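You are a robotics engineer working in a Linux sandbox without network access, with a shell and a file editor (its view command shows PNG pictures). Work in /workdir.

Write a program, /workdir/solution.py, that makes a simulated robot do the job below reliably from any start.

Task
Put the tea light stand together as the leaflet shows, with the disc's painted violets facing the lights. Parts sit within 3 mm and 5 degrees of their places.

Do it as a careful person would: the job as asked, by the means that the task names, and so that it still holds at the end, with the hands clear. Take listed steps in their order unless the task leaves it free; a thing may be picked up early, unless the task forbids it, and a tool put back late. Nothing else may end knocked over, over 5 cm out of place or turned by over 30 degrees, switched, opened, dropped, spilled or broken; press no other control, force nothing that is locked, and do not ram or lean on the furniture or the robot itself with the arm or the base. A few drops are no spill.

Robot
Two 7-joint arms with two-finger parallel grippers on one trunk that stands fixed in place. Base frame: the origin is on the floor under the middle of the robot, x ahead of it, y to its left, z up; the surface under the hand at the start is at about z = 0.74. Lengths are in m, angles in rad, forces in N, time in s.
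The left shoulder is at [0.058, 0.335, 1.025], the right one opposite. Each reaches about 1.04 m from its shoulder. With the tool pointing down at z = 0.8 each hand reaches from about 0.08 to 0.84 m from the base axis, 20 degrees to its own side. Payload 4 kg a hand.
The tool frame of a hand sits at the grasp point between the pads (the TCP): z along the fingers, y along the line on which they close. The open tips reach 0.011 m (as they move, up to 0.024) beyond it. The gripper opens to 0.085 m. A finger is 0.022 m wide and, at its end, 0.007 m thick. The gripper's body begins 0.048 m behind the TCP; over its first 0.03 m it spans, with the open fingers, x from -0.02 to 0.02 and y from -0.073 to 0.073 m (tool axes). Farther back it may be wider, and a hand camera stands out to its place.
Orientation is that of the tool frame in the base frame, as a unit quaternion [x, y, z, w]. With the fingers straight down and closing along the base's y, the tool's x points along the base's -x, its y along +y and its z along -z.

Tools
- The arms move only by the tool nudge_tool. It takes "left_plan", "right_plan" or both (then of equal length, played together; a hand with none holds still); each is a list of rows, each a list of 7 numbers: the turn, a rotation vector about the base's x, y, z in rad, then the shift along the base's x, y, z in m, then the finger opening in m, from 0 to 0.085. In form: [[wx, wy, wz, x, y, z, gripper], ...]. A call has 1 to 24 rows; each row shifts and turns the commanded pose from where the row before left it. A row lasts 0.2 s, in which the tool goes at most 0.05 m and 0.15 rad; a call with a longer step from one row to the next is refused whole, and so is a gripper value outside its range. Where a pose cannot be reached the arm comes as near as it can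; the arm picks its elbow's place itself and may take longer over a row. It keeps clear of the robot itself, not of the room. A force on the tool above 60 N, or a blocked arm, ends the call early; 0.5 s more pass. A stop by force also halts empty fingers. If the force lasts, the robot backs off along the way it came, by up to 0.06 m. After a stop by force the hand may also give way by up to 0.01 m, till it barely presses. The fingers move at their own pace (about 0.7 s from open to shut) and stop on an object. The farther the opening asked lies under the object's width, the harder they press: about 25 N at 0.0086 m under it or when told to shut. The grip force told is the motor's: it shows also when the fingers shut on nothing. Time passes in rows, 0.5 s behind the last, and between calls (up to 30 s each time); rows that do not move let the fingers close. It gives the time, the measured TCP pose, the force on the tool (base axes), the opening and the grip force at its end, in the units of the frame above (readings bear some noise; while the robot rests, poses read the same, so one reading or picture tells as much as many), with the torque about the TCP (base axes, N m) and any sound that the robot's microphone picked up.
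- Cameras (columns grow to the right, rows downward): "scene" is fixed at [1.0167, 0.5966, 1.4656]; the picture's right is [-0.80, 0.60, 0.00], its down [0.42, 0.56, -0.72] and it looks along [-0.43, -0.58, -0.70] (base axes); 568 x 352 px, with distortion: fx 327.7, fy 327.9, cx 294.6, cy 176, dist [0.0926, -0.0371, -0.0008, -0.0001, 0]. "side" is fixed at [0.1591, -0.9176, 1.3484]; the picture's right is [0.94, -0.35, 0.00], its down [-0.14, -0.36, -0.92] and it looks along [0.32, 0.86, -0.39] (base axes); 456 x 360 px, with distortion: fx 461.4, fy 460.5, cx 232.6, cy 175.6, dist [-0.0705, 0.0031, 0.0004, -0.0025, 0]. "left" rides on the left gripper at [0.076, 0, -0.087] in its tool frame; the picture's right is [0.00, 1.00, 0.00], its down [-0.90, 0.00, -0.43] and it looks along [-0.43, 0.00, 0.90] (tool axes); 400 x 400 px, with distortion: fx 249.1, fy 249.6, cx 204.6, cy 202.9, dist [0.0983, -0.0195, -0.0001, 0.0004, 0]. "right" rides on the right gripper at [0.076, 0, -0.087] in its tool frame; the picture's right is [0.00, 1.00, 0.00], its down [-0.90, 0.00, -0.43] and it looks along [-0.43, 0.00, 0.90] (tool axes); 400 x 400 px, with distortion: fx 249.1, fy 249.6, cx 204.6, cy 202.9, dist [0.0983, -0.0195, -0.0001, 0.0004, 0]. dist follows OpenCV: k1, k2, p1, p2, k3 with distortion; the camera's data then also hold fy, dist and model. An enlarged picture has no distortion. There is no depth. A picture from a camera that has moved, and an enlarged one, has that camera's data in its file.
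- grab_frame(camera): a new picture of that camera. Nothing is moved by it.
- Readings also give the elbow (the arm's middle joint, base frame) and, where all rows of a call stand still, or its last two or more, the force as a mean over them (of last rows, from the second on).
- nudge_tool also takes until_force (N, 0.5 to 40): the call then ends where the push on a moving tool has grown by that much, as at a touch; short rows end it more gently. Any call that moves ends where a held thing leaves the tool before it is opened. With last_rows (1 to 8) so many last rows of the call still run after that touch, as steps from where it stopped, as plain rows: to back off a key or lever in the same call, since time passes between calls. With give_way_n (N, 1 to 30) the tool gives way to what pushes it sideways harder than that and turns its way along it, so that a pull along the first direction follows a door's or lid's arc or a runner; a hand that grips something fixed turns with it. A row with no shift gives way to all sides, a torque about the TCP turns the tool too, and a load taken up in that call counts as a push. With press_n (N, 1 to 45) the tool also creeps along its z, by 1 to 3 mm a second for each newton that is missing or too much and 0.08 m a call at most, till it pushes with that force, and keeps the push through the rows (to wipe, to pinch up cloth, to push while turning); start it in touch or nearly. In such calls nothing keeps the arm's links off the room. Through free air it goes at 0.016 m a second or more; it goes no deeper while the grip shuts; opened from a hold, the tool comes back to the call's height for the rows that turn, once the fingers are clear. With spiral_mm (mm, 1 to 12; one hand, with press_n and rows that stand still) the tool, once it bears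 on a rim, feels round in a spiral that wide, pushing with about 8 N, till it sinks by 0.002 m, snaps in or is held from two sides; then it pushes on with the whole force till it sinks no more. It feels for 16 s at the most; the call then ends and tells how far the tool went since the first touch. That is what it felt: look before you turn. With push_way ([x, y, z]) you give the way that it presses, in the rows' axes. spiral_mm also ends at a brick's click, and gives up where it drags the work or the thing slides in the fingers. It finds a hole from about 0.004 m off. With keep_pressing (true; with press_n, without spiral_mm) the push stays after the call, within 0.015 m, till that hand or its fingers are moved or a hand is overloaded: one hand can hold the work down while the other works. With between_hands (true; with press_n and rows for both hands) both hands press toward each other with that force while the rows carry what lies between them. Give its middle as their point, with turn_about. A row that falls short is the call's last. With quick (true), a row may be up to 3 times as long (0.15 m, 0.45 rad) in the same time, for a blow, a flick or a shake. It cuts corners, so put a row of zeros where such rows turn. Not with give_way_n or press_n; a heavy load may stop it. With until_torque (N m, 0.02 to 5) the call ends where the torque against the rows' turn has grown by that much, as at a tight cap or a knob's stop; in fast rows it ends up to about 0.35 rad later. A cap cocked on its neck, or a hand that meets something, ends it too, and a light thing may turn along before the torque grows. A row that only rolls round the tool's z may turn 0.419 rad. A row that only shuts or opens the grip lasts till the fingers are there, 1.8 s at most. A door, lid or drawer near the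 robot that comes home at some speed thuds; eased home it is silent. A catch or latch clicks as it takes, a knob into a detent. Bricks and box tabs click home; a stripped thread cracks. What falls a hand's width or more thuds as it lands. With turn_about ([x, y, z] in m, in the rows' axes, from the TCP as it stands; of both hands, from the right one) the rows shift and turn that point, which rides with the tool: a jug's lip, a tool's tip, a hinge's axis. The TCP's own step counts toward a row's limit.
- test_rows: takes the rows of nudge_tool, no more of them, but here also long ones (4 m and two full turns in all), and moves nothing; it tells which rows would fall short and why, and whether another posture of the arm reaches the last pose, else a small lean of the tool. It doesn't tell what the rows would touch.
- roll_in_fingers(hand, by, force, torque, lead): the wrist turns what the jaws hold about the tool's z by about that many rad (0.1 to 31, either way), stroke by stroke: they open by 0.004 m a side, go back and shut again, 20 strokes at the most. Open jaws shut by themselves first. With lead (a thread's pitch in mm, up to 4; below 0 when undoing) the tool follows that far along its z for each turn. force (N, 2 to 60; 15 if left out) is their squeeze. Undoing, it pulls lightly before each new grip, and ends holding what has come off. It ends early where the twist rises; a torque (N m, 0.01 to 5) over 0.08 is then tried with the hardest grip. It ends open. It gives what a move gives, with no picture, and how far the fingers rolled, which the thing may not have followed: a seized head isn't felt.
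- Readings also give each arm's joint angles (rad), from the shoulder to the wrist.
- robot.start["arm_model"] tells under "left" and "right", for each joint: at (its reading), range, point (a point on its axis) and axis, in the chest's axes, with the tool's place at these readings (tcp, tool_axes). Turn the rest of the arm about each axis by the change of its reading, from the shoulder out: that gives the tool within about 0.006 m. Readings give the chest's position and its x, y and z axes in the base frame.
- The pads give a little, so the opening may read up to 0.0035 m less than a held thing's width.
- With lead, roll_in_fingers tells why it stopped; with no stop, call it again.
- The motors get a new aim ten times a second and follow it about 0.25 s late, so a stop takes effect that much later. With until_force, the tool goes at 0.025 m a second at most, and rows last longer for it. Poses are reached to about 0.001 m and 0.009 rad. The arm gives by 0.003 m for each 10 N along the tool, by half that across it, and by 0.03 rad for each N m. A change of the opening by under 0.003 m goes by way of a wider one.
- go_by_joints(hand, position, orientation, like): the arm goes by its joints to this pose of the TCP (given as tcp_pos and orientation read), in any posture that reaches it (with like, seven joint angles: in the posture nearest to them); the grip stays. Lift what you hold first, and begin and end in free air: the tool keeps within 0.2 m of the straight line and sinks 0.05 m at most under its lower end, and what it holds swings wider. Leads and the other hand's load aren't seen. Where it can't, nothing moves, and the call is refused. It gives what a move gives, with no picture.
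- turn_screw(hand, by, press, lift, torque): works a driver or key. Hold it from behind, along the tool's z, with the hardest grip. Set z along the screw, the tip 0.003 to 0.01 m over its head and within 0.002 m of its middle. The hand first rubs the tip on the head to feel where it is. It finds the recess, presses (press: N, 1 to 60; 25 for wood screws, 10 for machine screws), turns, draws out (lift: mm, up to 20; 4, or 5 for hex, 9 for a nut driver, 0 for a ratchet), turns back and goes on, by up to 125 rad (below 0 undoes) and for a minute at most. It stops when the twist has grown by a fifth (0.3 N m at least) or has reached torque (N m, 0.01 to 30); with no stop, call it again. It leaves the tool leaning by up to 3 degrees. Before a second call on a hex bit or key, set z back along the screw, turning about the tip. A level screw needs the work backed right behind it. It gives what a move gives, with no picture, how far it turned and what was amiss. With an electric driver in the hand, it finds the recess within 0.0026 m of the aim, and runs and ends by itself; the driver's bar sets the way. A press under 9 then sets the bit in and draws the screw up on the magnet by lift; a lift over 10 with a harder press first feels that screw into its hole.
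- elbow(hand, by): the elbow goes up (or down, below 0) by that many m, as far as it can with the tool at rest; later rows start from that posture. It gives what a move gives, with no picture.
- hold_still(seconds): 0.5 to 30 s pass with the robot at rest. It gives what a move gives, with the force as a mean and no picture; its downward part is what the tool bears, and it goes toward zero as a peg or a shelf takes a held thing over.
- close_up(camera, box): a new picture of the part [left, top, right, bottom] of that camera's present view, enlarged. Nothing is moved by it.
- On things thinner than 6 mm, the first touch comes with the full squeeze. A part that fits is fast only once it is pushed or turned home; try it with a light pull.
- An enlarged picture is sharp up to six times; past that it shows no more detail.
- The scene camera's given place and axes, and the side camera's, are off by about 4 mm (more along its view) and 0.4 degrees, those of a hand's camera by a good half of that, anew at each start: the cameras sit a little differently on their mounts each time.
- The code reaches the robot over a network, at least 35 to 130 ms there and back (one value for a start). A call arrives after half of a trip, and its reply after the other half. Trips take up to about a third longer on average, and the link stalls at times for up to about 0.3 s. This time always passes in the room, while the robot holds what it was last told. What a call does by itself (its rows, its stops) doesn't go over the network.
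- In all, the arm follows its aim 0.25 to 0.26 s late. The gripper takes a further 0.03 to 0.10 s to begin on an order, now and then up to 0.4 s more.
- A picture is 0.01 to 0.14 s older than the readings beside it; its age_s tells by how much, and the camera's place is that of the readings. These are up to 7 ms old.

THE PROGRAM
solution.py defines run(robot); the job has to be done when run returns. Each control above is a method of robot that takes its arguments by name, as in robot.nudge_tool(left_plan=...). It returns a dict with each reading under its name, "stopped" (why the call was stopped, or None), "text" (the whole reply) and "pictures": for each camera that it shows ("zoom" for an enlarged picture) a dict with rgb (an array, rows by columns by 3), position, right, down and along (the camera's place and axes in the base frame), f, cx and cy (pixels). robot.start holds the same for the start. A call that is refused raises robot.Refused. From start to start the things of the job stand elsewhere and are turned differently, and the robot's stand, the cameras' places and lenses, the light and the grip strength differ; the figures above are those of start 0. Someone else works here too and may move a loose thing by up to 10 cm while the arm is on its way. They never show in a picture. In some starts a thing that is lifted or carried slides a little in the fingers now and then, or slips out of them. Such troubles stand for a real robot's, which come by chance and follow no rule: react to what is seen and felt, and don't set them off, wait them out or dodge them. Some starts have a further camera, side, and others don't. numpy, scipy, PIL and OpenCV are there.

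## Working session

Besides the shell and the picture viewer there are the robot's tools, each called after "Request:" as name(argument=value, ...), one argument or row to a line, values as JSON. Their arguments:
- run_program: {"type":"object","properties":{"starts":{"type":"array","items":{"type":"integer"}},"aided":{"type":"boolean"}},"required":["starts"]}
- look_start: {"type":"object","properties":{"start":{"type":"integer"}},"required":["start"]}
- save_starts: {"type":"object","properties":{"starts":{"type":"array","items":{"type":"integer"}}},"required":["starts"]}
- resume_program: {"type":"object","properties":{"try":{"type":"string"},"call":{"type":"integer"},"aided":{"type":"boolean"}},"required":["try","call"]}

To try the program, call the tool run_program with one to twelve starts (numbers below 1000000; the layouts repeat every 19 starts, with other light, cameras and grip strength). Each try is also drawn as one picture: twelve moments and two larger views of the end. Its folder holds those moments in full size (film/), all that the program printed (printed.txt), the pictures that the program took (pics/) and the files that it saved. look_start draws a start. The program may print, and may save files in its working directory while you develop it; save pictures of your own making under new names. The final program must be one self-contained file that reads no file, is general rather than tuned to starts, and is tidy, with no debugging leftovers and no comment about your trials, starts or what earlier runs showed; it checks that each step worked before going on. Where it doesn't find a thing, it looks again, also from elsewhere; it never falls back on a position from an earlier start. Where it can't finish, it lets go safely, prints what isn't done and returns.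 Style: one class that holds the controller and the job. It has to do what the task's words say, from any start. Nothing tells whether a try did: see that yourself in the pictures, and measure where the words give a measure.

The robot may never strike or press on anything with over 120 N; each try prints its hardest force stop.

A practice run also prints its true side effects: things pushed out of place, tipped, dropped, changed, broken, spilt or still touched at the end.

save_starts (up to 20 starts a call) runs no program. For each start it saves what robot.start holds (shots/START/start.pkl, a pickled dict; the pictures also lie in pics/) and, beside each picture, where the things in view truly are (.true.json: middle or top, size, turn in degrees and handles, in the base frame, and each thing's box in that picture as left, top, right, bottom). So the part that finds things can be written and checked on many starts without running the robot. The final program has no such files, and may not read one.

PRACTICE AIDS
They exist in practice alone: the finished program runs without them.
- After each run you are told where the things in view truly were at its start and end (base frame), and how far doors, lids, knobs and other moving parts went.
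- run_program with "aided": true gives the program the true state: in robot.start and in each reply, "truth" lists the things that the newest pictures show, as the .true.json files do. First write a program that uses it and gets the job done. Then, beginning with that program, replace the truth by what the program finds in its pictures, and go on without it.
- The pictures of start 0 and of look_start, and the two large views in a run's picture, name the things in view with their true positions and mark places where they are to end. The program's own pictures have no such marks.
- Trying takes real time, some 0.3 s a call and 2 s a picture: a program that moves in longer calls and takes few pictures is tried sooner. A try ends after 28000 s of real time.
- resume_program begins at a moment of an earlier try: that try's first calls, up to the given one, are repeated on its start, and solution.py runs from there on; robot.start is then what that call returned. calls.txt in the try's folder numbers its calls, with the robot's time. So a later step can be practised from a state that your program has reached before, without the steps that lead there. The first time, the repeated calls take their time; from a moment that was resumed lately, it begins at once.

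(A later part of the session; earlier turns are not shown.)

```bash
cd /workdir && wc -l src/*.py && cat dev/build.sh && cat dev/hooks.py
```

```text
  255 src/a_core.py
  439 src/b_parts.py
  172 src/c_plan.py
  515 src/d_job.py
 1381 total
#!/bin/sh
# build.sh [extra files...]: dev build with hooks; build.sh final: clean
cd /workdir
if [ "$1" = final ]; then cat src/[a-d]_*.py > solution.py; else cat src/[a-d]_*.py dev/hooks.py "$@" > solution.py; fi
python3 -m py_compile solution.py && wc -l solution.py


# ======== development hooks
import pickle, time, traceback
np.set_printoptions(precision=1, suppress=True, linewidth=250)
_LOG = []; _F = open('trace.txt', 'w'); _JOB = []; _D = [0]
def _fmt(v):
    if isinstance(v, np.ndarray) and v.shape == (4, 4):
        up = v[:3, 2] * (1 if v[2, 2] > -.3 else -1)
        return f"<{1e3 * v[:3, 3]} y{np.degrees(azimuth(v[:3, 0])):.1f} t{np.degrees(tilt_onto(up))[:2]}>"
    if isinstance(v, np.ndarray): return str(np.round(v, 2).tolist()) if v.size < 10 else f'arr{v.shape}'
    if isinstance(v, SimpleNamespace): return getattr(v, 'name', None) or (v.kind.name + _fmt(getattr(v, 'pose', '')) if hasattr(v, 'kind') else 'v')
    if isinstance(v, (list, tuple)): return '(' + ' '.join(map(_fmt, v[:6])) + ')'
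    if isinstance(v, (float, np.floating)): return f'{v:.4f}'
    return '' if isinstance(v, Assembler) else str(v)
def _say(*a):
    print(f"{_JOB[0].readings['clock']:6.1f} #{len(_LOG):3d} {_JOB[0].hand[0]}", '  ' * _D[0], *a, file=_F, flush=True)
def _truth(j):
    ts = [t for t in j.readings.get('truth') or [] if t['name'] in ('tea light', 'glass chimney', 'finished violet disc')]
    if not ts: return ''
    t = min(ts, key=lambda t: norm(t['centre'] - j.tool()[:3, 3])); return f"TRUE {t['name'][-5:]} {t['centre']} t{t['tilt']}"
def _wrap(owner, name, enter=False, state=False):
    f = owner[name] if isinstance(owner, dict) else getattr(owner, name)
    def g(*a, **k):
        if enter: _say(name, *map(_fmt, a)); _D[0] += 1
        t = time.process_time()
        try: r = f(*a, **k)
        except Exception as e:
            if enter: _say('!!', name, repr(e)[:200])
            raise
        finally:
            if enter: _D[0] -= 1
        j = _JOB[0]
        if not enter or state:
            _say(name, *([] if enter else map(_fmt, a)), '->', _fmt(r), *((_fmt(j.tool()), 'w', j.reading('width'), 'F', j.reading('wrist_force'), 'in', _fmt(j.load.in_hand) if j.load else '', _truth(j)) if state else (f'{time.process_time() - t:.1f}s',)))
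        return r
    if isinstance(owner, dict): owner[name] = g
    else: setattr(owner, name, g)
for _n in 'survey fetch deliver check put_aside insert set_down'.split(): _wrap(Assembler, _n, enter=True)
for _n in 'take_hold hover let_go'.split(): _wrap(Assembler, _n, enter=True, state=True)
for _n in 'creep lower measure_load hold_plumb grip'.split(): _wrap(Assembler, _n, state=True)
for _n in 'next_pair route loose_rounds'.split(): _wrap(Assembler, _n)
for _n in 'fit_mount fit_stand fit_stand_and_aim find_disc find_rounds measure_round measure_disc fit_held_round'.split(): _wrap(globals(), _n)
_picture = Assembler.picture
def _logged(self, box):
    import sys
    p = dict(_picture(self, box)); fr = sys._getframe(1)
    while fr.f_code.co_name in ('zoom', 'look', '<listcomp>', 'g'): fr = fr.f_back
    q = {k: v for k, v in p.items() if k != 'rgb'}
    q.update(jpg=cv2.imencode('.png', p['rgb'])[1], tag=fr.f_code.co_name, cam=self.hand, box=box, tool=self.tool(), width=self.reading('width'), mount=self.arm.mount, cast=self.arm.cast, truth=self.readings.get('truth'), stand=self.stand, joints=self.reading('joint angles'), load=self.load and (self.load.kind.name, self.load.in_hand))
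    _LOG.append(q); return p
Assembler.picture = _logged
_travel = Assembler.travel
def _travel2(self, goal, *a):
    try: _travel(self, goal, *a)
    finally:
        st, tw = arm_shape(self.hand, goal)
        _say('travel', _fmt(goal), f'miss {1e3 * self.miss(goal):.1f} strain {st:.2f} twist {tw:.2f}', 'q', np.round(self.reading('joint angles'), 2).tolist())
Assembler.travel = _travel2
MOST_SETBACKS = 5
def run(robot):
    j = Assembler(robot); _JOB[:] = [j]
    try: j.run()
    except Exception: print(traceback.format_exc()[-700:])
    finally:
        for q in _LOG:
            if q['tag'] == 'sweep' and q['box'][1] < 100: q['mount'], q['cast'] = j.arms[q['cam']].mount, j.arms[q['cam']].cast
        pickle.dump(_LOG, open('log.pkl', 'wb'))
```

```bash
cd /workdir && cat src/a_core.py
```

```text
"""Assembles the tea light stand: disc into the slot, lights into the rings, chimneys over them.

Everything is measured with the hand cameras, by fitting the parts' outlines to enlarged pictures.
Poses are 4x4 matrices in the base frame; lengths are in m, angles in rad.
"""
from itertools import combinations, permutations
from types import SimpleNamespace

import cv2
import numpy as np
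from scipy.ndimage import gaussian_filter1d
from scipy.spatial.transform import Rotation

# The robot
SIDE = {"left": 1, "right": -1}
SHOULDER = {hand: np.array([0.058, 0.335 * side, 1.025]) for hand, side in SIDE.items()}
UPPER_ARM, FOREARM, WRIST_TO_TCP = 0.42, 0.314, 0.31
ELBOW_UP = [0.1, 0.5, -0.3, 1.15, 0.15, 1.5, 0.0]
OPEN = 0.085
TABLE = 0.74
CAMERA_PLACE = (0.0757, 0.0, -0.0872)
CAMERA_PITCH = 0.4437
LENS = SimpleNamespace(f=249.3, middle=np.array([204.6, 202.9]), k1=0.0983, k2=-0.0195, size=400)

X, Y, Z = np.eye(3)


# ---------------------------------------------------------------- geometry

def rotation(vector):
    return cv2.Rodrigues(np.asarray(vector, float))[0]


def rotation_vector(matrix):
    return Rotation.from_matrix(matrix[:3, :3]).as_rotvec()


def frame(place=(0, 0, 0), turn=(0, 0, 0)):
    pose = np.eye(4)
    pose[:3, :3] = rotation(turn)
    pose[:3, 3] = place
    return pose


def apply(pose, points):
    return np.asarray(points) @ pose[:3, :3].T + pose[:3, 3]


def shifted(pose, by):
    return frame(by) @ pose


def norm(vectors):
    return np.linalg.norm(vectors, axis=-1)


def wrap(angle):
    return (angle + np.pi) % (2 * np.pi) - np.pi


def azimuth(vector):
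    return np.arctan2(vector[1], vector[0])


def tilt_onto(axis):
    """The shortest turn that takes the vertical onto an axis."""
    across = np.cross(Z, axis)
    return across / max(norm(across), 1e-9) * np.arctan2(norm(across), axis[2])


def lean_of(pose):
    return norm(tilt_onto(pose[:3, 2]))


def apart(one, other):
    return norm(one[:3, 3] - other[:3, 3])


def blend(one, other, share):
    step = inverse(one) @ other
    return one @ frame(share * step[:3, 3], share * rotation_vector(step))


def unit_circle(count):
    angles = np.linspace(0, 2 * np.pi, count, endpoint=False)
    return np.column_stack([np.cos(angles), np.sin(angles), np.zeros(count)])


inverse = np.linalg.inv
DOWN = frame(turn=np.pi * Y)
CAMERA = frame(CAMERA_PLACE, -CAMERA_PITCH * Y) @ frame(turn=np.pi / 2 * Z)


def tool_pose(place, yaw, tilt=(0, 0, 0)):
    return frame(place, tilt) @ frame(turn=yaw * Z) @ DOWN


def yaw_and_tilt(tool):
    tilt = tilt_onto(-tool[:3, 2])
    return azimuth(rotation(-tilt) @ -tool[:3, 0]), tilt


def tip_reach(opening):
    """How far the finger tips reach beyond the TCP; they swing forward as they shut."""
    return np.sqrt(0.05715 ** 2 - (opening / 2 - 0.0049) ** 2) - 0.0326


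# ---------------------------------------------------------------- pictures

def camera_pose(picture):
    pose = frame(picture["position"])
    axes = np.column_stack([picture["right"], picture["down"], picture["along"]])
    pose[:3, :3] = Rotation.from_matrix(axes).as_matrix()
    return pose


def make_view(picture, mount=np.eye(4), cast=(1, 1, 1)):
    """An enlarged picture with its true camera pose, split into channels that ignore exposure."""
    rgb = picture["rgb"].astype(np.float32) / np.float32(cast)
    red, green, blue = cv2.split(rgb)
    total = red + green + blue + 30
    glare = np.clip((picture["rgb"].max(axis=2).astype(np.float32) - 235) / 20, 0, 1)
    view = SimpleNamespace(
        pose=camera_pose(picture) @ mount, f=picture["f"], hidden=None,
        middle=np.array([picture["cx"], picture["cy"]]) - 0.5, size=np.array(red.shape[::-1]),
        grey=np.log(total + 60), wood=4 * (red - blue) / total,
        lilac=(0.7 * red + 1.3 * blue - 2 * green) / total, leaf=(green - red) / total)
    view.wax = 6 * np.clip(view.lilac, 0, 0.09) + 0.1 * glare
    view.pale_wax = view.wax + 0.3 * view.grey
    return view


def project(view, points):
    """Pixels of points, and the picture's scale there in pixels per metre."""
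    local = (points - view.pose[:3, 3]) @ view.pose[:3, :3]
    scale = view.f / np.maximum(local[..., 2], 1e-3)
    return local[..., :2] * scale[..., None] + view.middle, scale


def rays(view, pixels):
    local = np.insert((pixels - view.middle) / view.f, 2, 1, axis=-1)
    return local / norm(local)[..., None] @ view.pose[:3, :3].T


def in_picture(view, pixels):
    return ((pixels >= 0) & (pixels <= view.size - 1)).all(axis=-1)


def sample(image, pixels):
    flat = pixels.reshape(-1, 2).astype(np.float32)
    padded = np.pad(flat, ((0, -len(flat) % 256), (0, 0))).reshape(-1, 256, 2)
    values = cv2.remap(image, padded, None, cv2.INTER_LINEAR, borderMode=cv2.BORDER_REPLICATE)
    return values.ravel()[:len(flat)].reshape(pixels.shape[:-1])


# ---------------------------------------------------------------- fitting outlines

FIXED = 1e-5
REACHES = [0.008, 0.005, 0.003, 0.002, 0.0012, 0.0012]
PROFILES = {"rise": (1, 1), "fall": (1, -1), "groove": (2, 1), "ridge": (2, -1)}


def line(start, end, outward, channel, profile, width=0.0003, count=16):
    """A straight feature; the profile tells what the channel does across it, going outward."""
    along = np.subtract(end, start)
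    return SimpleNamespace(points=np.linspace(start, end, count), along=np.tile(along / norm(along), (count, 1)),
                           outward=np.tile(outward, (count, 1)), channel=channel, profile=profile, width=width)


def circle(middle, radius, channel, profile, width=0.0003, count=48, turn=(0, 0, 0)):
    """A round feature, level unless turned."""
    axes = rotation(turn)
    outward = unit_circle(count) @ axes.T
    return SimpleNamespace(points=middle + radius * outward, along=np.cross(axes[:, 2], outward),
                           outward=outward, channel=channel, profile=profile, width=width)


def find_feature(view, pose, feature, reach):
    """Searches across a feature for where the picture shows it, up to `reach` from where it should be."""
    pixels, scale = project(view, apply(pose, feature.points))
    along = project(view, apply(pose, feature.points + 1e-4 * feature.along))[0] - pixels
    outward = project(view, apply(pose, feature.points + 1e-4 * feature.outward))[0] - pixels
    across = along[:, ::-1] * [1, -1] / np.maximum(norm(along), 1e-9)[:, None]
    across *= np.where((across * outward).sum(axis=1) < 0, -1, 1)[:, None]
    width = max(feature.width, 0.8 / scale.mean(), reach / 10)
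    step = min(width / 3, 1e-4 + reach / 50)
    offsets = step * np.arange(-int((reach + 3 * width) / step), int((reach + 3 * width) / step) + 1)
    probes = pixels[:, None] + (across * scale[:, None])[:, None] * offsets[:, None]
    order, sign = PROFILES[feature.profile]
    response = gaussian_filter1d(sample(getattr(view, feature.channel), probes), width / step, order=order, truncate=5)
    response *= sign * (width / step) ** order
    near = np.flatnonzero(np.abs(offsets) <= reach)
    best, rows = near[response[:, near].argmax(axis=1)], np.arange(len(pixels))
    before, peak, after = (response[rows, best + k] for k in (-1, 0, 1))
    offset = offsets[best] + step * np.clip((after - before) / np.maximum(4 * peak - 2 * before - 2 * after, 1e-9), -1, 1)
    spots = pixels + across * (scale * offset)[:, None]
    return SimpleNamespace(
        seen=in_picture(view, pixels), spots=spots, across=across / scale[:, None],
        found=in_picture(view, spots) & (peak > 0.025) & (peak >= before) & (peak >= after))


def fit(views, features, pose_of, slack, reaches, visible=None):
    """Fits the parameters of pose_of(parameters, view), each of which is zero give or take its slack.

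    Gives the parameters, and for each view the share of the visible outline that bears them out.
    """
    slack = np.asarray(slack, float)
    parameters = np.zeros(len(slack))
    for reach in reaches:
        sightings = []
        for view in views:
            pose = pose_of(parameters, view)
            hits = [find_feature(view, pose, feature, reach) for feature in features]
            points = np.vstack([feature.points for feature in features])
            seen, found, spots, across = (np.concatenate([getattr(hit, key) for hit in hits])
                                          for key in ("seen", "found", "spots", "across"))
            if visible:
                seen &= visible(view, pose, points)
            use = seen & found
            sightings.append((view, points[use], spots[use], across[use], seen.sum()))

        def misses(trial):
            return [((project(view, apply(pose_of(trial, view), points))[0] - spots) * across).sum(axis=1)
                    for view, points, spots, across, _ in sightings]

        noise = max(0.0002, reach / 6)
        for _ in range(4):
            miss = np.concatenate(misses(parameters))
            slopes = np.column_stack([(np.concatenate(misses(parameters + 1e-5 * unit)) - miss) / 1e-5
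                                      for unit in np.eye(len(slack))])
            weighted = slopes.T / (noise ** 2 + miss ** 2) / 4
            parameters = parameters - np.linalg.solve(weighted @ slopes + np.diag(slack ** -2),
                                                      weighted @ miss + parameters / slack ** 2)
    support = [(np.abs(miss) < 0.5 * reaches[-1]).sum() / max(sighting[-1], 12)
               for miss, sighting in zip(misses(parameters), sightings)]
    return parameters, np.array(support)


def fit_pose(views, features, guess, slack, reach, visible=None):
    """Refines a pose; the slack is that of its shifts along and turns about its own axes."""
    def pose_of(parameters, view=None):
        return guess @ frame(parameters[:3], parameters[3:])

    parameters, support = fit(views, features, pose_of, slack, REACHES[REACHES.index(reach):], visible)
    return pose_of(parameters), support


def best_of(fits, enough=0.7):
    """The first of a run of fits that is well borne out, else the best."""
    tried = []
    for pose, support in fits:
        tried.append((pose, support))
        if support.min() > enough:
            break
    return max(tried, key=lambda entry: entry[1].mean())
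```

```bash
cd /workdir && cat src/b_parts.py
```

```text
# ---------------------------------------------------------------- the parts

# Stand: origin in the middle of its top, x along the slot, y from the recesses toward the slot.
STAND_HALF = np.array([0.1, 0.06, 0.015])
RECESSES = [np.array([side * 0.056, -0.02, 0.0]) for side in (-1, 1)]
SLOT = np.array([0.0, 0.04, 0.0])
RINGS = [circle(recess - 0.007 * Z, 0.0206, "grey", "ridge", 0.0008) for recess in RECESSES]
BORES = [circle(recess - 0.001 * Z, 0.0269, "grey", "rise") for recess in RECESSES]
SLOT_LINE = [line(SLOT - [0.04, 0, 0.0006], SLOT + [0.04, 0, -0.0006], Y, "grey", "groove", 0.0012, 40)]
EDGES = [line(middle + along, middle - along, outward, "wood", "fall", 0.0005, 12)
         for outward, along in ((X, 0.045 * Y), (-X, 0.045 * Y), (Y, 0.085 * X), (-Y, 0.085 * X))
         for middle in (outward * (STAND_HALF + 0.0004) - 0.0005 * Z, outward * (STAND_HALF - 0.0004) - 0.029 * Z)]
STAND_OUTLINE = RINGS + BORES + SLOT_LINE + EDGES

# A part reaches `height` below its origin and sits `sunk` deep in the stand. The fingers come at it with `opening`,
# close to `width` on the point `pivot` below the origin, and reach `bite` beyond that point.
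# Lights and chimneys: origin in the middle of the upper rim, z up the axis.
LIGHT = SimpleNamespace(name="tea light", radius=0.019, height=0.022, sunk=0.012, view_distance=0.13,
                        opening=0.058, width=0.038, pivot=0.0055, bite=0.0045, least_support=0.45,
                        outline=[circle(0 * Z, 0.01853, "wax", "fall", 0.0004, 72)])
CHIMNEY = SimpleNamespace(name="chimney", radius=0.026, height=0.065, sunk=0.012, view_distance=0.09,
                          opening=0.072, width=0.052, pivot=0.026, bite=0.014, least_support=0.3,
                          outline=[circle(0 * Z, 0.02462, "grey", "groove", 0.0012, 72)])

# Disc: origin in its middle, the violets facing -y, z up as in the leaflet, with the half flower beside it.
HALF_FLOWER = -0.25
DISC = SimpleNamespace(name="disc", radius=0.06, height=0.06, sunk=0.019, view_distance=0.12,
                       opening=0.03, width=0.0012, pivot=0.0, bite=-0.003,
                       outline=[circle(face * Y, 0.06, "grey", "rise", count=90, turn=np.pi / 2 * X)
                                for face in (-0.0006, 0.0006)])
DEEPEST_SEEN = 0.043
HOLDER_HALF = np.array([0.065, 0.035, 0.016])
LEAFLET = SimpleNamespace(width=0.42, height=0.265, slope=1.78)

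# Edges of the open finger pads, in the tool frame.
PADS = [line(np.multiply(start, mirror), np.multiply(end, mirror), outward * mirror, "grey", profile, 0.0002)
        for mirror in ([1, 1, 1], [1, -1, 1])
        for start, end, outward, profile in [
            ([-0.011, 0.0427, -0.025], [-0.011, 0.0427, 0.004], -Y, "rise"),
            ([-0.006, 0.0424, 0.0102], [0.006, 0.0424, 0.0102], -Y, "rise"),
            ([0.011, 0.0493, -0.025], [0.011, 0.0493, -0.002], Y, "fall"),
            ([0.011, 0.0442, -0.025], [0.011, 0.0442, 0.004], -Y, "fall"),
            ([0.011, 0.0448, -0.0267], [0.011, 0.0482, -0.0267], -Z, "fall"),
            ([-0.011, 0.043, -0.0267], [-0.011, 0.047, -0.0267], -Z, "rise"),
            ([0.011, 0.043, 0.0072], [0.011, 0.047, 0.0072], Z, "rise")]]


def fit_mount(views):
    """How the camera sits on its mount, from pictures of the open fingers."""
    def tool_of(parameters, view):
        return view.pose @ inverse(CAMERA @ frame(parameters[:3], parameters[3:]))

    parameters, support = fit(views, PADS, tool_of, [0.002] * 3 + [0.003] * 3,
                              [0.006, 0.004, 0.002, 0.001, 0.0005, 0.0005])
    return frame(parameters[:3], parameters[3:]), support.min()


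# ---------------------------------------------------------------- searching the table

CELL = 0.002
CELLS = np.stack(np.meshgrid(np.arange(0.2, 1.02, CELL), np.arange(-0.6, 0.66, CELL), indexing="ij"), axis=-1)


def colour_cast(pictures, table):
    """The colour in which a camera shows the grey table."""
    colours = []
    for picture in pictures:
        view = make_view(picture)
        spots = np.array([[x, y, table] for x in np.arange(0.34, 0.7, 0.01) for y in np.arange(-0.4, 0.5, 0.01)])
        pixels = project(view, spots)[0]
        columns, rows = pixels[in_picture(view, pixels)].astype(int).T
        colours.append(picture["rgb"][rows, columns] + 1.0)
    colours = np.vstack(colours)
    colours /= colours.mean(axis=1, keepdims=True)
    blueness = colours[:, 2] - colours[:, 0]
    return np.median(colours[blueness >= np.percentile(blueness, 35)], axis=0)


def plan_view(view, image, height):
    """An image of a view laid onto a level plane, with the mask of the cells that it covers."""
    pixels = project(view, np.dstack([CELLS, np.full(CELLS.shape[:2], height)]))[0]
    return sample(image, pixels), in_picture(view, pixels).astype(np.float32)


def mosaic(views, image_of, height):
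    layers = [plan_view(view, image_of(view).astype(np.float32), height) for view in views]
    return sum(image * mask for image, mask in layers) / np.maximum(sum(mask for _, mask in layers), 1)


def kernel_cells(reach):
    steps = CELL * np.arange(-round(reach / CELL), round(reach / CELL) + 1)
    return np.stack(np.meshgrid(steps, steps, indexing="ij"), axis=-1)


def average_over(image, mask):
    return cv2.filter2D(image, -1, (mask / mask.sum()).astype(np.float32), borderType=cv2.BORDER_REPLICATE)


def ring_average(image, inner, outer):
    radius = norm(kernel_cells(outer))
    return average_over(image, (radius >= inner) & (radius <= outer))


def peaks(score, count, spacing, least):
    """The cells of the highest separate peaks."""
    score, found = score.copy(), []
    while len(found) < count and score.max() > least:
        found.append(np.unravel_index(score.argmax(), score.shape))
        score[norm(CELLS - CELLS[found[-1]]) < spacing] = least
    return found


def dark_lines(view, point, width):
    """How much darker than both its sides each pixel is, for lines up to a width near a point."""
    size = int(np.clip(width * project(view, point)[1], 3, 60)) | 1
    element = cv2.getStructuringElement(cv2.MORPH_ELLIPSE, (size, size))
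    return cv2.morphologyEx(cv2.GaussianBlur(view.grey, (0, 0), 0.6), cv2.MORPH_BLACKHAT, element)


def is_wood(view):
    return (view.wood > 0.25) & (view.lilac < 0.02)


def in_front_of(leaflet):
    """The mask of the cells that the leaflet doesn't cover or hide."""
    if leaflet is None:
        return np.ones(CELLS.shape[:2], bool)
    local = apply(inverse(leaflet.pose), np.insert(CELLS, 2, 0, axis=-1))
    return (local[..., 0] < 0) | (np.abs(local[..., 1]) > LEAFLET.width - leaflet.half_width)


def stand_outline_shows(view, pose, points):
    """Which points can be seen, and which of each side's upper and lower edge outlines the wood."""
    outside = np.sign(points) * (np.abs(points) > STAND_HALF - 0.002) * [1, 1, 0]
    side_shows = ((apply(inverse(pose), view.pose[:3, 3]) - points) * outside).sum(axis=1) > 0
    outlines = side_shows == (points[:, 2] < -STAND_HALF[2])
    return outlines & ~view.hidden(apply(pose, points)) if view.hidden else outlines


def fit_stand(views, guess, rise=0.001):
    return fit_pose(views, STAND_OUTLINE, guess, [0.01, 0.01, rise, FIXED, FIXED, 0.1], 0.005, stand_outline_shows)


def fit_stand_and_aim(views, guess, aim_slack):
    """Fits the stand together with a small turn of the camera about the finger pads, which they can't tell."""
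    pads = frame(apply(inverse(CAMERA), -0.008 * Z))

    def aim_of(parameters):
        return pads @ frame(turn=[*parameters[4:], 0]) @ inverse(pads)

    def stand_of(parameters):
        return guess @ frame(parameters[:3], parameters[3] * Z)

    def pose_of(parameters, view):
        return view.pose @ inverse(view.pose @ aim_of(parameters)) @ stand_of(parameters)

    parameters, support = fit(views, STAND_OUTLINE, pose_of, [0.01, 0.01, 0.003, 0.1, aim_slack, aim_slack],
                              REACHES, stand_outline_shows)
    return stand_of(parameters), aim_of(parameters), support.mean()


def find_stand(views, table, free, last_pose=None):
    """The stand is the wooden top with two dark rings at the right distance and a slot beside them."""
    if last_pose is not None:
        near = views_of(views, last_pose[:3, 3], -0.03)
        if support_of(near, EDGES, last_pose) > 0.6:
            return last_pose
    top = table + 2 * STAND_HALF[2]
    wood = mosaic(views, is_wood, top)
    dark = mosaic(views, lambda view: np.minimum(dark_lines(view, ground_point(view, top), 0.018), 0.5), top)
    score = (ring_average(dark, 0.02, 0.027) - ring_average(dark, 0.03, 0.037)) * ring_average(wood, 0.03, 0.037) ** 2
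    holes = [np.append(CELLS[cell], top) for cell in peaks(score * free, 8, 0.03, 0.04)]
    best, best_support = None, 0.45
    for first, second in permutations(holes, 2):
        if abs(norm(second - first) - norm(RECESSES[1] - RECESSES[0])) < 0.01:
            guess = frame((first + second) / 2, azimuth(second - first) * Z) @ frame(-RECESSES[0][1] * Y)
            near = views_of(views, guess[:3, 3], -0.03)
            pose, _ = fit_stand(near, guess)
            support = min(support_of(near, features, pose) for features in (BORES[:1], BORES[1:], SLOT_LINE))
            if support > best_support:
                best, best_support = pose, support
    return best


def support_of(views, features, pose, reach=0.003):
    """The share of an outline that the views show where a pose puts it."""
    hits = [find_feature(view, pose, feature, reach) for view in views for feature in features]
    return sum((hit.seen & hit.found).sum() for hit in hits) / max(sum(hit.seen.sum() for hit in hits), 20)


def ground_point(view, height):
    """Where the middle of a picture meets a level plane."""
    ray = rays(view, view.size / 2)
    return view.pose[:3, 3] + ray * (height - view.pose[2, 3]) / min(ray[2], -0.1)


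def views_of(views, point, margin=0.0):
    """The views that have a point in the picture, with a margin around it."""
    def shows(view):
        pixel, scale = project(view, point)
        return scale < 1e5 and (pixel > margin * scale).all() and (pixel < view.size - margin * scale).all()

    return [view for view in views if shows(view)]


def rim_response(view, kind, point):
    if kind is LIGHT:
        return view.pale_wax
    return np.minimum(dark_lines(view, point, 0.005), 0.3)


def spot_rounds(views, kind, table, free):
    """Places that may be the upper rim of a light or a chimney, the likeliest first."""
    height = table + kind.height + 0.005
    scores = []
    for view in views:
        image, mask = plan_view(view, rim_response(view, kind, ground_point(view, height)), height)
        inside, outside = ((0, 0.016), (0.022, 0.028)) if kind is LIGHT else ((0.021, 0.029), (0.032, 0.04))
        if kind is LIGHT:
            score = ring_average(image, *inside) - ring_average(image, *outside)
            score -= 2 * np.sqrt(np.maximum(ring_average(image ** 2, 0, 0.012) - ring_average(image, 0, 0.012) ** 2, 0))
        else:
            score = ring_average(image, *inside) - 0.7 * (ring_average(image, *outside) + ring_average(image, 0, 0.016))
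        scores.append(score * (ring_average(mask, 0, kind.radius) > 0.8))
    least = 0.15 if kind is LIGHT else 0.008
    return [np.append(CELLS[cell], height) for cell in peaks(np.max(scores, axis=0) * free, 8, 0.025, least)]


def search_round(views, kind, spot, span, rise):
    """The best of a grid of places and leans of a light or chimney around a spot."""
    leans = [0 * Z] + [lean * way for lean in (0.15, 0.3, 0.45) for way in unit_circle(round(lean * 40))]
    steps = np.arange(-span, span + 1e-6, 0.0025)
    places = spot + np.array([[x, y, z] for x in steps for y in steps for z in np.arange(-rise, rise + 1e-6, 0.004)])
    rims = np.array([unit_circle(20) @ rotation(lean).T for lean in leans], np.float32)
    total = np.zeros((len(places), len(leans)))
    for view in views:
        image = cv2.GaussianBlur(rim_response(view, kind, spot), (0, 0), 0.0012 * project(view, spot)[1])
        for radius, sign in ((0.0165, 1), (0.021, -1)) if kind is LIGHT else ((0.025, 1),):
            shape = project(view, spot + radius * rims)[0] - project(view, spot)[0]
            middles, scales = project(view, places)
            scales = np.float32(scales / project(view, spot)[1])
            total += sign * sample(image, np.float32(middles)[:, None, None]
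                                   + scales[:, None, None, None] * np.float32(shape)).mean(axis=-1)
    place, lean = np.unravel_index(total.argmax(), total.shape)
    return frame(places[place], leans[lean])


def fit_round(views, kind, guess, slack=(0.01, 0.01, 0.01, 0.2, 0.2), reach=0.003, visible=None):
    return fit_pose(views, kind.outline, guess, [*slack, FIXED], reach, visible)


def looks_like_wax(views, pose):
    spots = apply(pose, np.vstack([radius * unit_circle(12) for radius in (0.008, 0.012, 0.015)]))
    lilac, grey = np.swapaxes([[sample(image, project(view, spots)[0]) for image in (view.lilac, view.grey)]
                               for view in views], 0, 1)
    return np.median(lilac, axis=1).max() > 0.015 and grey.std(axis=1).min() < 0.07


def find_rounds(views, kind, ground, free):
    """The poses of the lights or chimneys that stand at a height, with their support, the surest first."""
    found = []
    for spot in spot_rounds(views, kind, ground, free):
        near = views_of(views, spot, 0.7 * kind.radius)
        if near:
            pose, support = fit_round(near, kind, search_round(near, kind, spot, 0.01, 0.008))
            support = (support.mean() + support.max()) / 2
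            if (support > kind.least_support and pose[2, 3] > ground + kind.height - 0.008 and lean_of(pose) < 0.75
                    and (kind is CHIMNEY or looks_like_wax(near, pose))):
                found.append((pose, support))
    return sorted(found, key=lambda entry: -entry[1])


def measure_round(views, kind, guess):
    """The pose of a light or chimney from close views, or None. One that hardly leans stands flat."""
    pose, support = best_of(fit_round(views, kind, start) for start in
                            (guess, search_round(views, kind, guess[:3, 3], 0.0125, 0.008)))
    if support.mean() < 0.45 or support.min() < 0.25:
        return None
    if lean_of(pose) < 0.085:
        pose, _ = fit_round(views, kind, frame(pose[:3, 3]), (0.01, 0.01, 0.01, FIXED, FIXED), 0.002)
    return pose


def fit_held_round(view, kind, tool, expected):
    """Where a light or chimney is in the fingers: where it was, slid down, or turned between the pads."""
    def clear_of_pads(view, pose, points):
        return np.abs(apply(inverse(tool) @ pose, points)[:, 1]) < 0.88 * kind.radius

    def fit_from(guess, lean):
        return fit_round([view], kind, guess, (0.003, 0.003, 0.01, lean, lean), visible=clear_of_pads)

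    slid = [shifted(expected, -drop * Z) for drop in np.arange(0, kind.pivot + kind.bite, 0.005)]
    pose, support = best_of(fit_from(guess, 0.004) for guess in slid)
    if support[0] < 0.8:
        pads = tool @ frame((tip_reach(kind.width) - kind.bite) * Z)
        turned = [pads @ frame(turn=angle * Y) @ inverse(pads) @ pose for angle in (0, 0.2, -0.2, 0.4, -0.4)]
        other, other_support = best_of(fit_from(guess, 0.2) for guess in turned)
        if other_support[0] > support[0] + 0.15:
            return other, other_support[0]
    return pose, support[0]


def disc_silhouette(view, pose, points):
    """Which points of the disc's two edges outline it in a view, leaving out what a slot hides."""
    sight = apply(inverse(pose), view.pose[:3, 3]) - points
    rim_faces_camera = (sight * points * [1, 0, 1]).sum(axis=1) > 0
    return (rim_faces_camera == (sight[:, 1] * points[:, 1] < 0)) & (points @ pose[2, :3] > -0.025)


def fit_disc(views, guess, reach):
    return fit_pose(views, DISC.outline, guess, [0.01, 0.01, 0.003, 0.06, FIXED, 0.1], reach, disc_silhouette)


def search_disc(views, guess):
    return best_of(fit_disc(views, guess @ frame(along * X, turn * Z), 0.008)
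                   for turn in (0, -0.14, 0.14) for along in (0, -0.012, 0.012))


def find_disc(views, table, free):
    """The disc is an upright circle with a dark rim, standing in a wooden block."""
    def darkness(view):
        lines = dark_lines(view, ground_point(view, table), 0.01)
        return cv2.dilate(np.clip(np.maximum(lines, np.median(view.grey) - view.grey - 0.3), 0, 0.3), np.ones((5, 5)))

    middle = table + 0.07
    rim = [(0.057 * np.cos(angle), mosaic(views, darkness, middle + 0.057 * np.sin(angle)))
           for angle in (-0.1, 0.35, 0.7, 1.05, 1.4)]
    wood = ring_average(mosaic(views, is_wood, table + 2 * HOLDER_HALF[2]), 0, 0.05)
    yaws = np.arange(0, np.pi, 0.07)

    def along(image, yaw, by):
        return np.roll(image, np.round(by / CELL * np.array([np.cos(yaw), np.sin(yaw)])).astype(int), (0, 1))

    scores = np.array([sum(along(image, yaw, side * reach) - along(image, yaw, side * (0.05 + reach / 3))
                           for reach, image in rim for side in (-1, 1)) for yaw in yaws])
    for cell in peaks(scores.max(axis=0) * (wood > 0.1) * free, 3, 0.04, 0.5):
        guess = frame(np.append(CELLS[cell], middle), yaws[scores[:, cell[0], cell[1]].argmax()] * Z)
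        near = views_of(views, guess[:3, 3], -0.02)
        if near:
            pose, support = search_disc(near, guess)
            if support.mean() > 0.5:
                return pose
    return None


def measure_disc(views, guess):
    """The pose of the disc from close views of both faces, or None. The leaves tell its front, the half flower its top."""
    pose, support = search_disc(views, guess)
    if support.mean() < 0.5:
        return None
    ways = unit_circle(120)[:, [1, 2, 0]]
    spots = np.array([radius * ways for radius in np.arange(0.024, 0.0561, 0.002)])
    greenness = [np.mean(sample(view.leaf, project(view, apply(pose, spots))[0]) > 0.08) for view in views]
    front = views[int(np.argmax(greenness))]
    if max(greenness) < 0.015:
        return None
    if apply(inverse(pose), front.pose[:3, 3])[1] > 0:
        pose = pose @ frame(turn=np.pi * Z)
    petals = (sample(front.lilac, project(front, apply(pose, spots[-4:-1]))[0]) > 0.08).mean(axis=0)
    way = petals * (ways @ pose[2, :3] > -0.6) @ ways
    roll = np.arctan2(way[0], way[2]) - HALF_FLOWER
    return pose @ frame(turn=roll * Y) if abs(roll) > 0.3 else pose


def held_disc_middle(views, tool):
    """Where a held disc's middle is in the tool frame; beyond DEEPEST_SEEN it is at least that far.

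    The camera sees the disc edge-on, as a line. The rays along which that line ends touch its rim.
    """
    camera = apply(inverse(tool), views[0].pose[:3, 3]) * [1, 0, 1]

    def end_of_line(view, angles, beside):
        along = camera + 0.115 * np.column_stack([-np.sin(angles), 0 * angles, np.cos(angles)])
        grey = cv2.GaussianBlur(view.grey, (0, 0), 1.2)
        middle, *sides = (sample(grey, project(view, apply(tool, along[:, None] + np.outer(offsets, Y)))[0])
                          for offsets in ([0], beside, -beside))
        contrast = np.maximum((sides - middle).max(axis=2).min(axis=0), (middle - sides).max(axis=2).min(axis=0))
        return angles[np.cumsum(np.clip(contrast, 0, 0.14) - 0.06).argmax()]

    near = end_of_line(views[0], np.linspace(0.28, 0.0, 190), np.linspace(0.0014, 0.004, 5))
    far = end_of_line(views[1], np.linspace(0.88, 1.09, 140), np.array([0.0014]))
    way = (near + far) / 2
    return camera + DISC.radius / np.sin((far - near) / 2) * np.array([-np.sin(way), 0, np.cos(way)])


def bare_table(views, table):
    """For each cell of the bare table, how far it is from anything else: a thing, an edge, or what wasn't seen."""
    def plain(view):
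        grey = cv2.medianBlur(np.uint8(np.clip(80 * (view.grey - 4), 0, 255)), 9)
        steps = cv2.morphologyEx(grey, cv2.MORPH_GRADIENT, np.ones((7, 7)))
        return (steps < 7) & (np.abs(cv2.blur(view.wood, (9, 9))) < 0.15)

    room = CELL * cv2.distanceTransform(np.uint8(mosaic(views, plain, table) > 0.7), cv2.DIST_L2, 5)
    patches = cv2.connectedComponents(np.uint8(room > 0.008))[1]
    sizes = np.bincount(patches.ravel(), weights=room.ravel() > 0.008)
    return room * (patches == sizes.argmax())


def printed_points(views):
    """Places of the marks that two views share."""
    sift, matcher, marks, points = cv2.SIFT_create(500), cv2.BFMatcher(), [], [np.zeros((0, 3))]
    for view in views:
        keys, codes = sift.detectAndCompute(np.uint8(np.clip(np.exp(view.grey) / 3 - 30, 0, 255)), None)
        if len(keys) > 30:
            marks.append((view.pose[:3, 3], rays(view, np.array([key.pt for key in keys])), codes))
    for (first, first_rays, first_codes), (second, second_rays, second_codes) in combinations(marks, 2):
        pairs = np.array([(best.queryIdx, best.trainIdx) for best, runner_up
                          in matcher.knnMatch(first_codes, second_codes, 2) if best.distance < 0.75 * runner_up.distance])
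        if len(pairs) and norm(second - first) > 0.05:
            one, other = first_rays[pairs[:, 0]], second_rays[pairs[:, 1]]
            across = np.cross(one, other)
            depth = (np.cross(second - first, other) * across).sum(axis=1) / (norm(across) ** 2 + 1e-12)
            meet = (np.abs(across @ (second - first)) < 0.003 * norm(across)) & (depth > 0.15) & (depth < 0.9)
            points.append(first + one[meet] * depth[meet, None])
    return np.vstack(points)


def find_leaflet(views, table):
    """The leaflet is the steep printed plane. Its frame lies on its foot, x pointing behind it."""
    points = printed_points(views)
    points = points[points[:, 2] > table + 0.01]
    if len(points) < 20:
        return None
    feet = []
    for yaw in np.arange(-1.2, 1.2, 0.01):
        local = apply(frame(turn=-yaw * Z), points)
        depth = local[:, 0] - (local[:, 2] - table) / LEAFLET.slope
        ordered = np.sort(depth)
        foot = ordered[(np.searchsorted(ordered, ordered + 0.008) - np.arange(len(depth))).argmax()] + 0.004
        feet.append((yaw, foot, np.sort(local[np.abs(depth - foot) < 0.004, 1])))
    yaw, foot, along = max(feet, key=lambda entry: len(entry[2]))
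    along = along[np.abs(along - np.median(along)) < 0.75 * LEAFLET.width]
    if len(along) < 20:
        return None
    seen = along[-2] - along[1]
    return SimpleNamespace(pose=frame(turn=yaw * Z) @ frame([foot, along[1] + seen / 2, table]),
                           half_width=max(LEAFLET.width - seen / 2, seen / 2))
```

```bash
cd /workdir && cat src/c_plan.py
```

```text
# ---------------------------------------------------------------- reach and clearance

RELEASE_HEIGHT, RELEASE_GAP = 0.002, 0.012
HEADROOM = 0.034


def arm_shape(hand, tools):
    """For tool poses, with the elbow up: the strain (0 at ease, over 1 out of reach) and the twist of the wrist."""
    wrist = tools[..., :3, 3] - WRIST_TO_TCP * tools[..., :3, 2] - SHOULDER[hand]
    span, level = norm(wrist), norm(wrist[..., :2])
    rise = np.arctan2(wrist[..., 2], level) + np.arccos(
        np.clip((UPPER_ARM ** 2 + span ** 2 - FOREARM ** 2) / (2 * UPPER_ARM * span), -1, 1))
    elbow = UPPER_ARM * ((np.cos(rise) / level)[..., None] * wrist * [1, 1, 0] + np.sin(rise)[..., None] * Z)
    forearm = np.einsum("...i,...ij->...j", wrist - elbow, tools[..., :3, :3])
    bend = np.arctan2(norm(forearm[..., :2]), forearm[..., 2])
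    twist = np.arctan2(forearm[..., 1], forearm[..., 0])
    strain = np.max([0 * span, (span - 0.68) / 0.042, (rise - 1.3) / 0.15, (bend - 1.75) / 0.2, (0.55 - bend) / 0.2,
                     (np.abs(twist) - 2.05) / 0.5], axis=0)
    return strain, twist


def block(pose, half, top, radius=0.0):
    """An obstacle: everything below a level rectangle whose outline is widened by a radius."""
    return [*pose[:2, 3], azimuth(pose[:3, 0]), *half[:2], radius, top]


def blocks_of(kind, pose):
    if kind is DISC:
        level = frame(pose[:3, 3], (azimuth(pose[:3, 1]) - np.pi / 2) * Z)
        return [block(level, (DISC.radius * np.cos(angle), 0.003), pose[2, 3] + DISC.radius * np.sin(angle + 0.3))
                for angle in (0.1, 0.4, 0.7, 1.0, 1.27)]
    return [block(pose @ frame(-depth * Z), (0, 0), pose[2, 3] + kind.radius * np.sin(lean_of(pose)), kind.radius)
            for depth in np.linspace(0, kind.height, 3)]


def hand_balls(opening):
    """The hand as balls (x, y, z, radius) in the tool frame: body, camera and fingers."""
    tip, pad = tip_reach(opening), opening / 2
    balls = [(0, 0, z, 0.045) for z in (-0.11, -0.15, -0.2, -0.25, -0.3)]
    balls += [(-0.04, 0, -0.09, 0.015), (0.083, 0, -0.1, 0.024)]
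    for side in (-1, 1):
        balls += [(x, side * (pad + 0.0035), tip - back, 0.004)
                  for x in (-0.0075, 0, 0.0075) for back in (0.004, 0.012, 0.02, 0.028)]
        balls += [(0, side * (pad + 0.01), tip - 0.04, 0.013), (0, side * (pad + 0.014), tip - 0.06, 0.019),
                  (0, side * 0.05, -0.075, 0.023), (0.06, side * 0.025, -0.16, 0.03)]
    return np.array(balls)


def part_balls(kind, pose):
    if kind is DISC:
        middles = (DISC.radius - 0.007) * unit_circle(24)[:, [0, 2, 1]]
    else:
        middles = np.vstack([(kind.radius - 0.006) * unit_circle(9) - depth * Z
                             for depth in np.linspace(0.006, kind.height - 0.006, round(kind.height / 0.012))])
    return np.insert(apply(pose, middles), 3, 0.008, axis=1)


def place_balls(tools, balls):
    return balls[:, :3] @ np.swapaxes(tools[..., :3, :3], -1, -2) + tools[..., None, :3, 3]


def beside_and_above(points, blocks):
    """How far each point is beside and above each block."""
    east, north = points[..., None, 0] - blocks[:, 0], points[..., None, 1] - blocks[:, 1]
    cos, sin = np.cos(blocks[:, 2]), np.sin(blocks[:, 2])
    beside = np.hypot(np.maximum(np.abs(east * cos + north * sin) - blocks[:, 3], 0),
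                      np.maximum(np.abs(north * cos - east * sin) - blocks[:, 4], 0)) - blocks[:, 5]
    return np.maximum(beside, 0), points[..., None, 2] - blocks[:, 6]


def awkwardness(hand, tools, opening, blocks):
    """A cost for each tool pose, infinite where the hand can't get there from above or would touch something."""
    strain = np.maximum(arm_shape(hand, tools)[0], arm_shape(hand, shifted(tools, 0.06 * Z))[0])
    tilt = np.arccos(np.clip(-tools[..., 2, 2], -1, 1))
    possible = (strain < 1) & (tilt < 0.9)
    balls = hand_balls(opening)
    beside, above = beside_and_above(place_balls(tools[possible], balls), blocks)
    gaps = (np.hypot(beside, np.maximum(above, 0)) - balls[:, 3:]).min(axis=-2)
    cost = np.where(possible, strain + tilt + np.abs(tools[..., 2, 1]), np.inf)
    cost[possible] += np.where(gaps < 0.001, np.inf, 3 * np.maximum(1 - gaps / 0.02, 0) ** 2).sum(axis=-1)
    return cost


def rolls_of(kind, pose):
    """The frames that a part's symmetry makes alike for gripping, the first with its y axis level."""
    if kind is DISC:
        return np.array([pose, pose @ frame(turn=np.pi * Z)])
    level = frame(pose[:3, 3], azimuth(pose[:3, 2]) * Z) @ frame(turn=lean_of(pose) * Y)
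    return np.array([level @ frame(turn=roll * Z) for roll in np.arange(24) * np.pi / 12])


def grasps_of(kind, pose):
    """Tool poses that grip a part, by pitch between the pads and by roll around the part."""
    pitches = [frame(-kind.pivot * Z, pitch * Y) @ DOWN @ frame((kind.bite - tip_reach(kind.width)) * Z)
               for pitch in np.linspace(-0.8, 0.8, 11)]
    return rolls_of(kind, pose) @ np.array(pitches)[:, None]


def best_grasp(hand, kind, pose, goal, blocks):
    """The cost and tool pose of the best grip, as deep as there is room for, that takes a part to a goal."""
    for short in (0, 0.003, 0.005):
        grasps = grasps_of(kind, pose @ frame(short * Z))
        releases = grasps_of(kind, goal @ frame((short + RELEASE_HEIGHT) * Z))
        turning = np.abs(arm_shape(hand, grasps)[1][:, :, None] - arm_shape(hand, releases)[1][:, None])
        cost = (awkwardness(hand, grasps, kind.opening, blocks)[:, :, None] + 0.05 * turning + 1000 * short
                + awkwardness(hand, releases, kind.width + RELEASE_GAP, blocks)[:, None])
        if kind is DISC:
            cost[:, [0, 1], [1, 0]] = np.inf
        if cost.min() < np.inf:
            break
    return cost.min(), grasps[np.unravel_index(cost.argmin(), cost.shape)[:2]]


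def viewpoints(hand, target, distance, blocks, sides=(1, 1)):
    """Two tool poses that point at a frame from above, with the camera well apart along its x or y (`sides`)."""
    outward = rotation(azimuth(target[:3, 3] - SHOULDER[hand]) * Z) @ -Y
    lean = tilt_onto(target[:3, 2]) * 0.5 / max(lean_of(target), 0.5)
    tilts, yaws = map(np.ravel, np.meshgrid([0, 0.15, -0.15, 0.3, -0.3, 0.45, 0.6, 0.8], np.arange(24) * np.pi / 12))
    tools = np.array([frame(target[:3, 3], lean + tilt * outward) @ tool_pose(distance * Z, yaw)
                      for tilt, yaw in zip(tilts, yaws)])
    cameras = (inverse(target) @ tools @ CAMERA)[:, :3, 3]
    slants = cameras[:, :2] / norm(cameras)[:, None] * sides
    cost = awkwardness(hand, tools, OPEN, blocks) + 0.1 * arm_shape(hand, tools)[1] ** 2 + 3 * np.abs(tilts)
    cost[norm(slants) < 0.28] = np.inf
    pairs = np.where(norm(slants[:, None] - slants) > 0.5, cost[:, None] + cost + np.cos(yaws[:, None] - yaws), np.inf)
    if pairs.min() == np.inf:
        raise RuntimeError("there is no room for a close look")
    return tools[list(np.unravel_index(pairs.argmin(), pairs.shape))]


# ---------------------------------------------------------------- paths

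def straight_path(hand, start, goal, count=2):
    """Stations (x, y, z, yaw, tilt) between two tool poses, turning the way that the wrist can follow."""
    def heading(tool):
        return azimuth(apply(tool, -WRIST_TO_TCP * Z) - SHOULDER[hand]) + arm_shape(hand, tool)[1]

    (start_yaw, start_tilt), (goal_yaw, goal_tilt) = yaw_and_tilt(start), yaw_and_tilt(goal)
    roughly = start_yaw + heading(goal) - heading(start)
    return np.linspace([*start[:3, 3], start_yaw, *start_tilt],
                       [*goal[:3, 3], roughly + wrap(goal_yaw - roughly), *goal_tilt], count)


def poses_on(path):
    return np.array([tool_pose(station[:3], station[3], station[4:]) for station in path])


def clear_path(hand, start, goal, balls, blocks, floor):
    """A path from above the start to above the goal that goes over or round the blocks."""
    options = []
    for bow in (0, -0.04, 0.04, -0.08, 0.08, -0.13):
        path = straight_path(hand, start, goal, 61)
        path[:, 0] += bow * np.sin(np.linspace(0, np.pi, len(path)))
        beside, above = beside_and_above(place_balls(poses_on(path), balls), blocks)
        lift = np.where(beside < balls[:, 3:] + 0.016, balls[:, 3:] + HEADROOM - above, 0).max(axis=(1, 2))
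        height = np.maximum(path[:, 2] + np.maximum(lift, 0), floor)
        path[:, 2] = np.minimum(np.maximum.accumulate(height), np.maximum.accumulate(height[::-1])[::-1])
        options.append((path[:, 2].max() + 0.15 * abs(bow) + 0.02 * arm_shape(hand, poses_on(path))[0].max() ** 4, path))
    return min(options, key=lambda option: option[0])[1]


def rows_along(path, step):
    """Rows for nudge_tool, without the opening, that follow a path in steps of a given length."""
    moves = np.diff(path, axis=0)
    rows = np.maximum(norm(moves[:, :3]) / step, (np.abs(moves[:, 3]) + norm(moves[:, 4:])) / 0.14) + 1e-9
    rows = np.append(0, np.cumsum(rows))
    ticks = np.linspace(0, rows[-1], int(np.ceil(rows[-1])) + 1)
    poses = poses_on(np.column_stack([np.interp(ticks, rows, column) for column in path.T]))
    return [[*rotation_vector(after @ inverse(before)), *(after - before)[:3, 3]]
            for before, after in zip(poses, poses[1:])]
```

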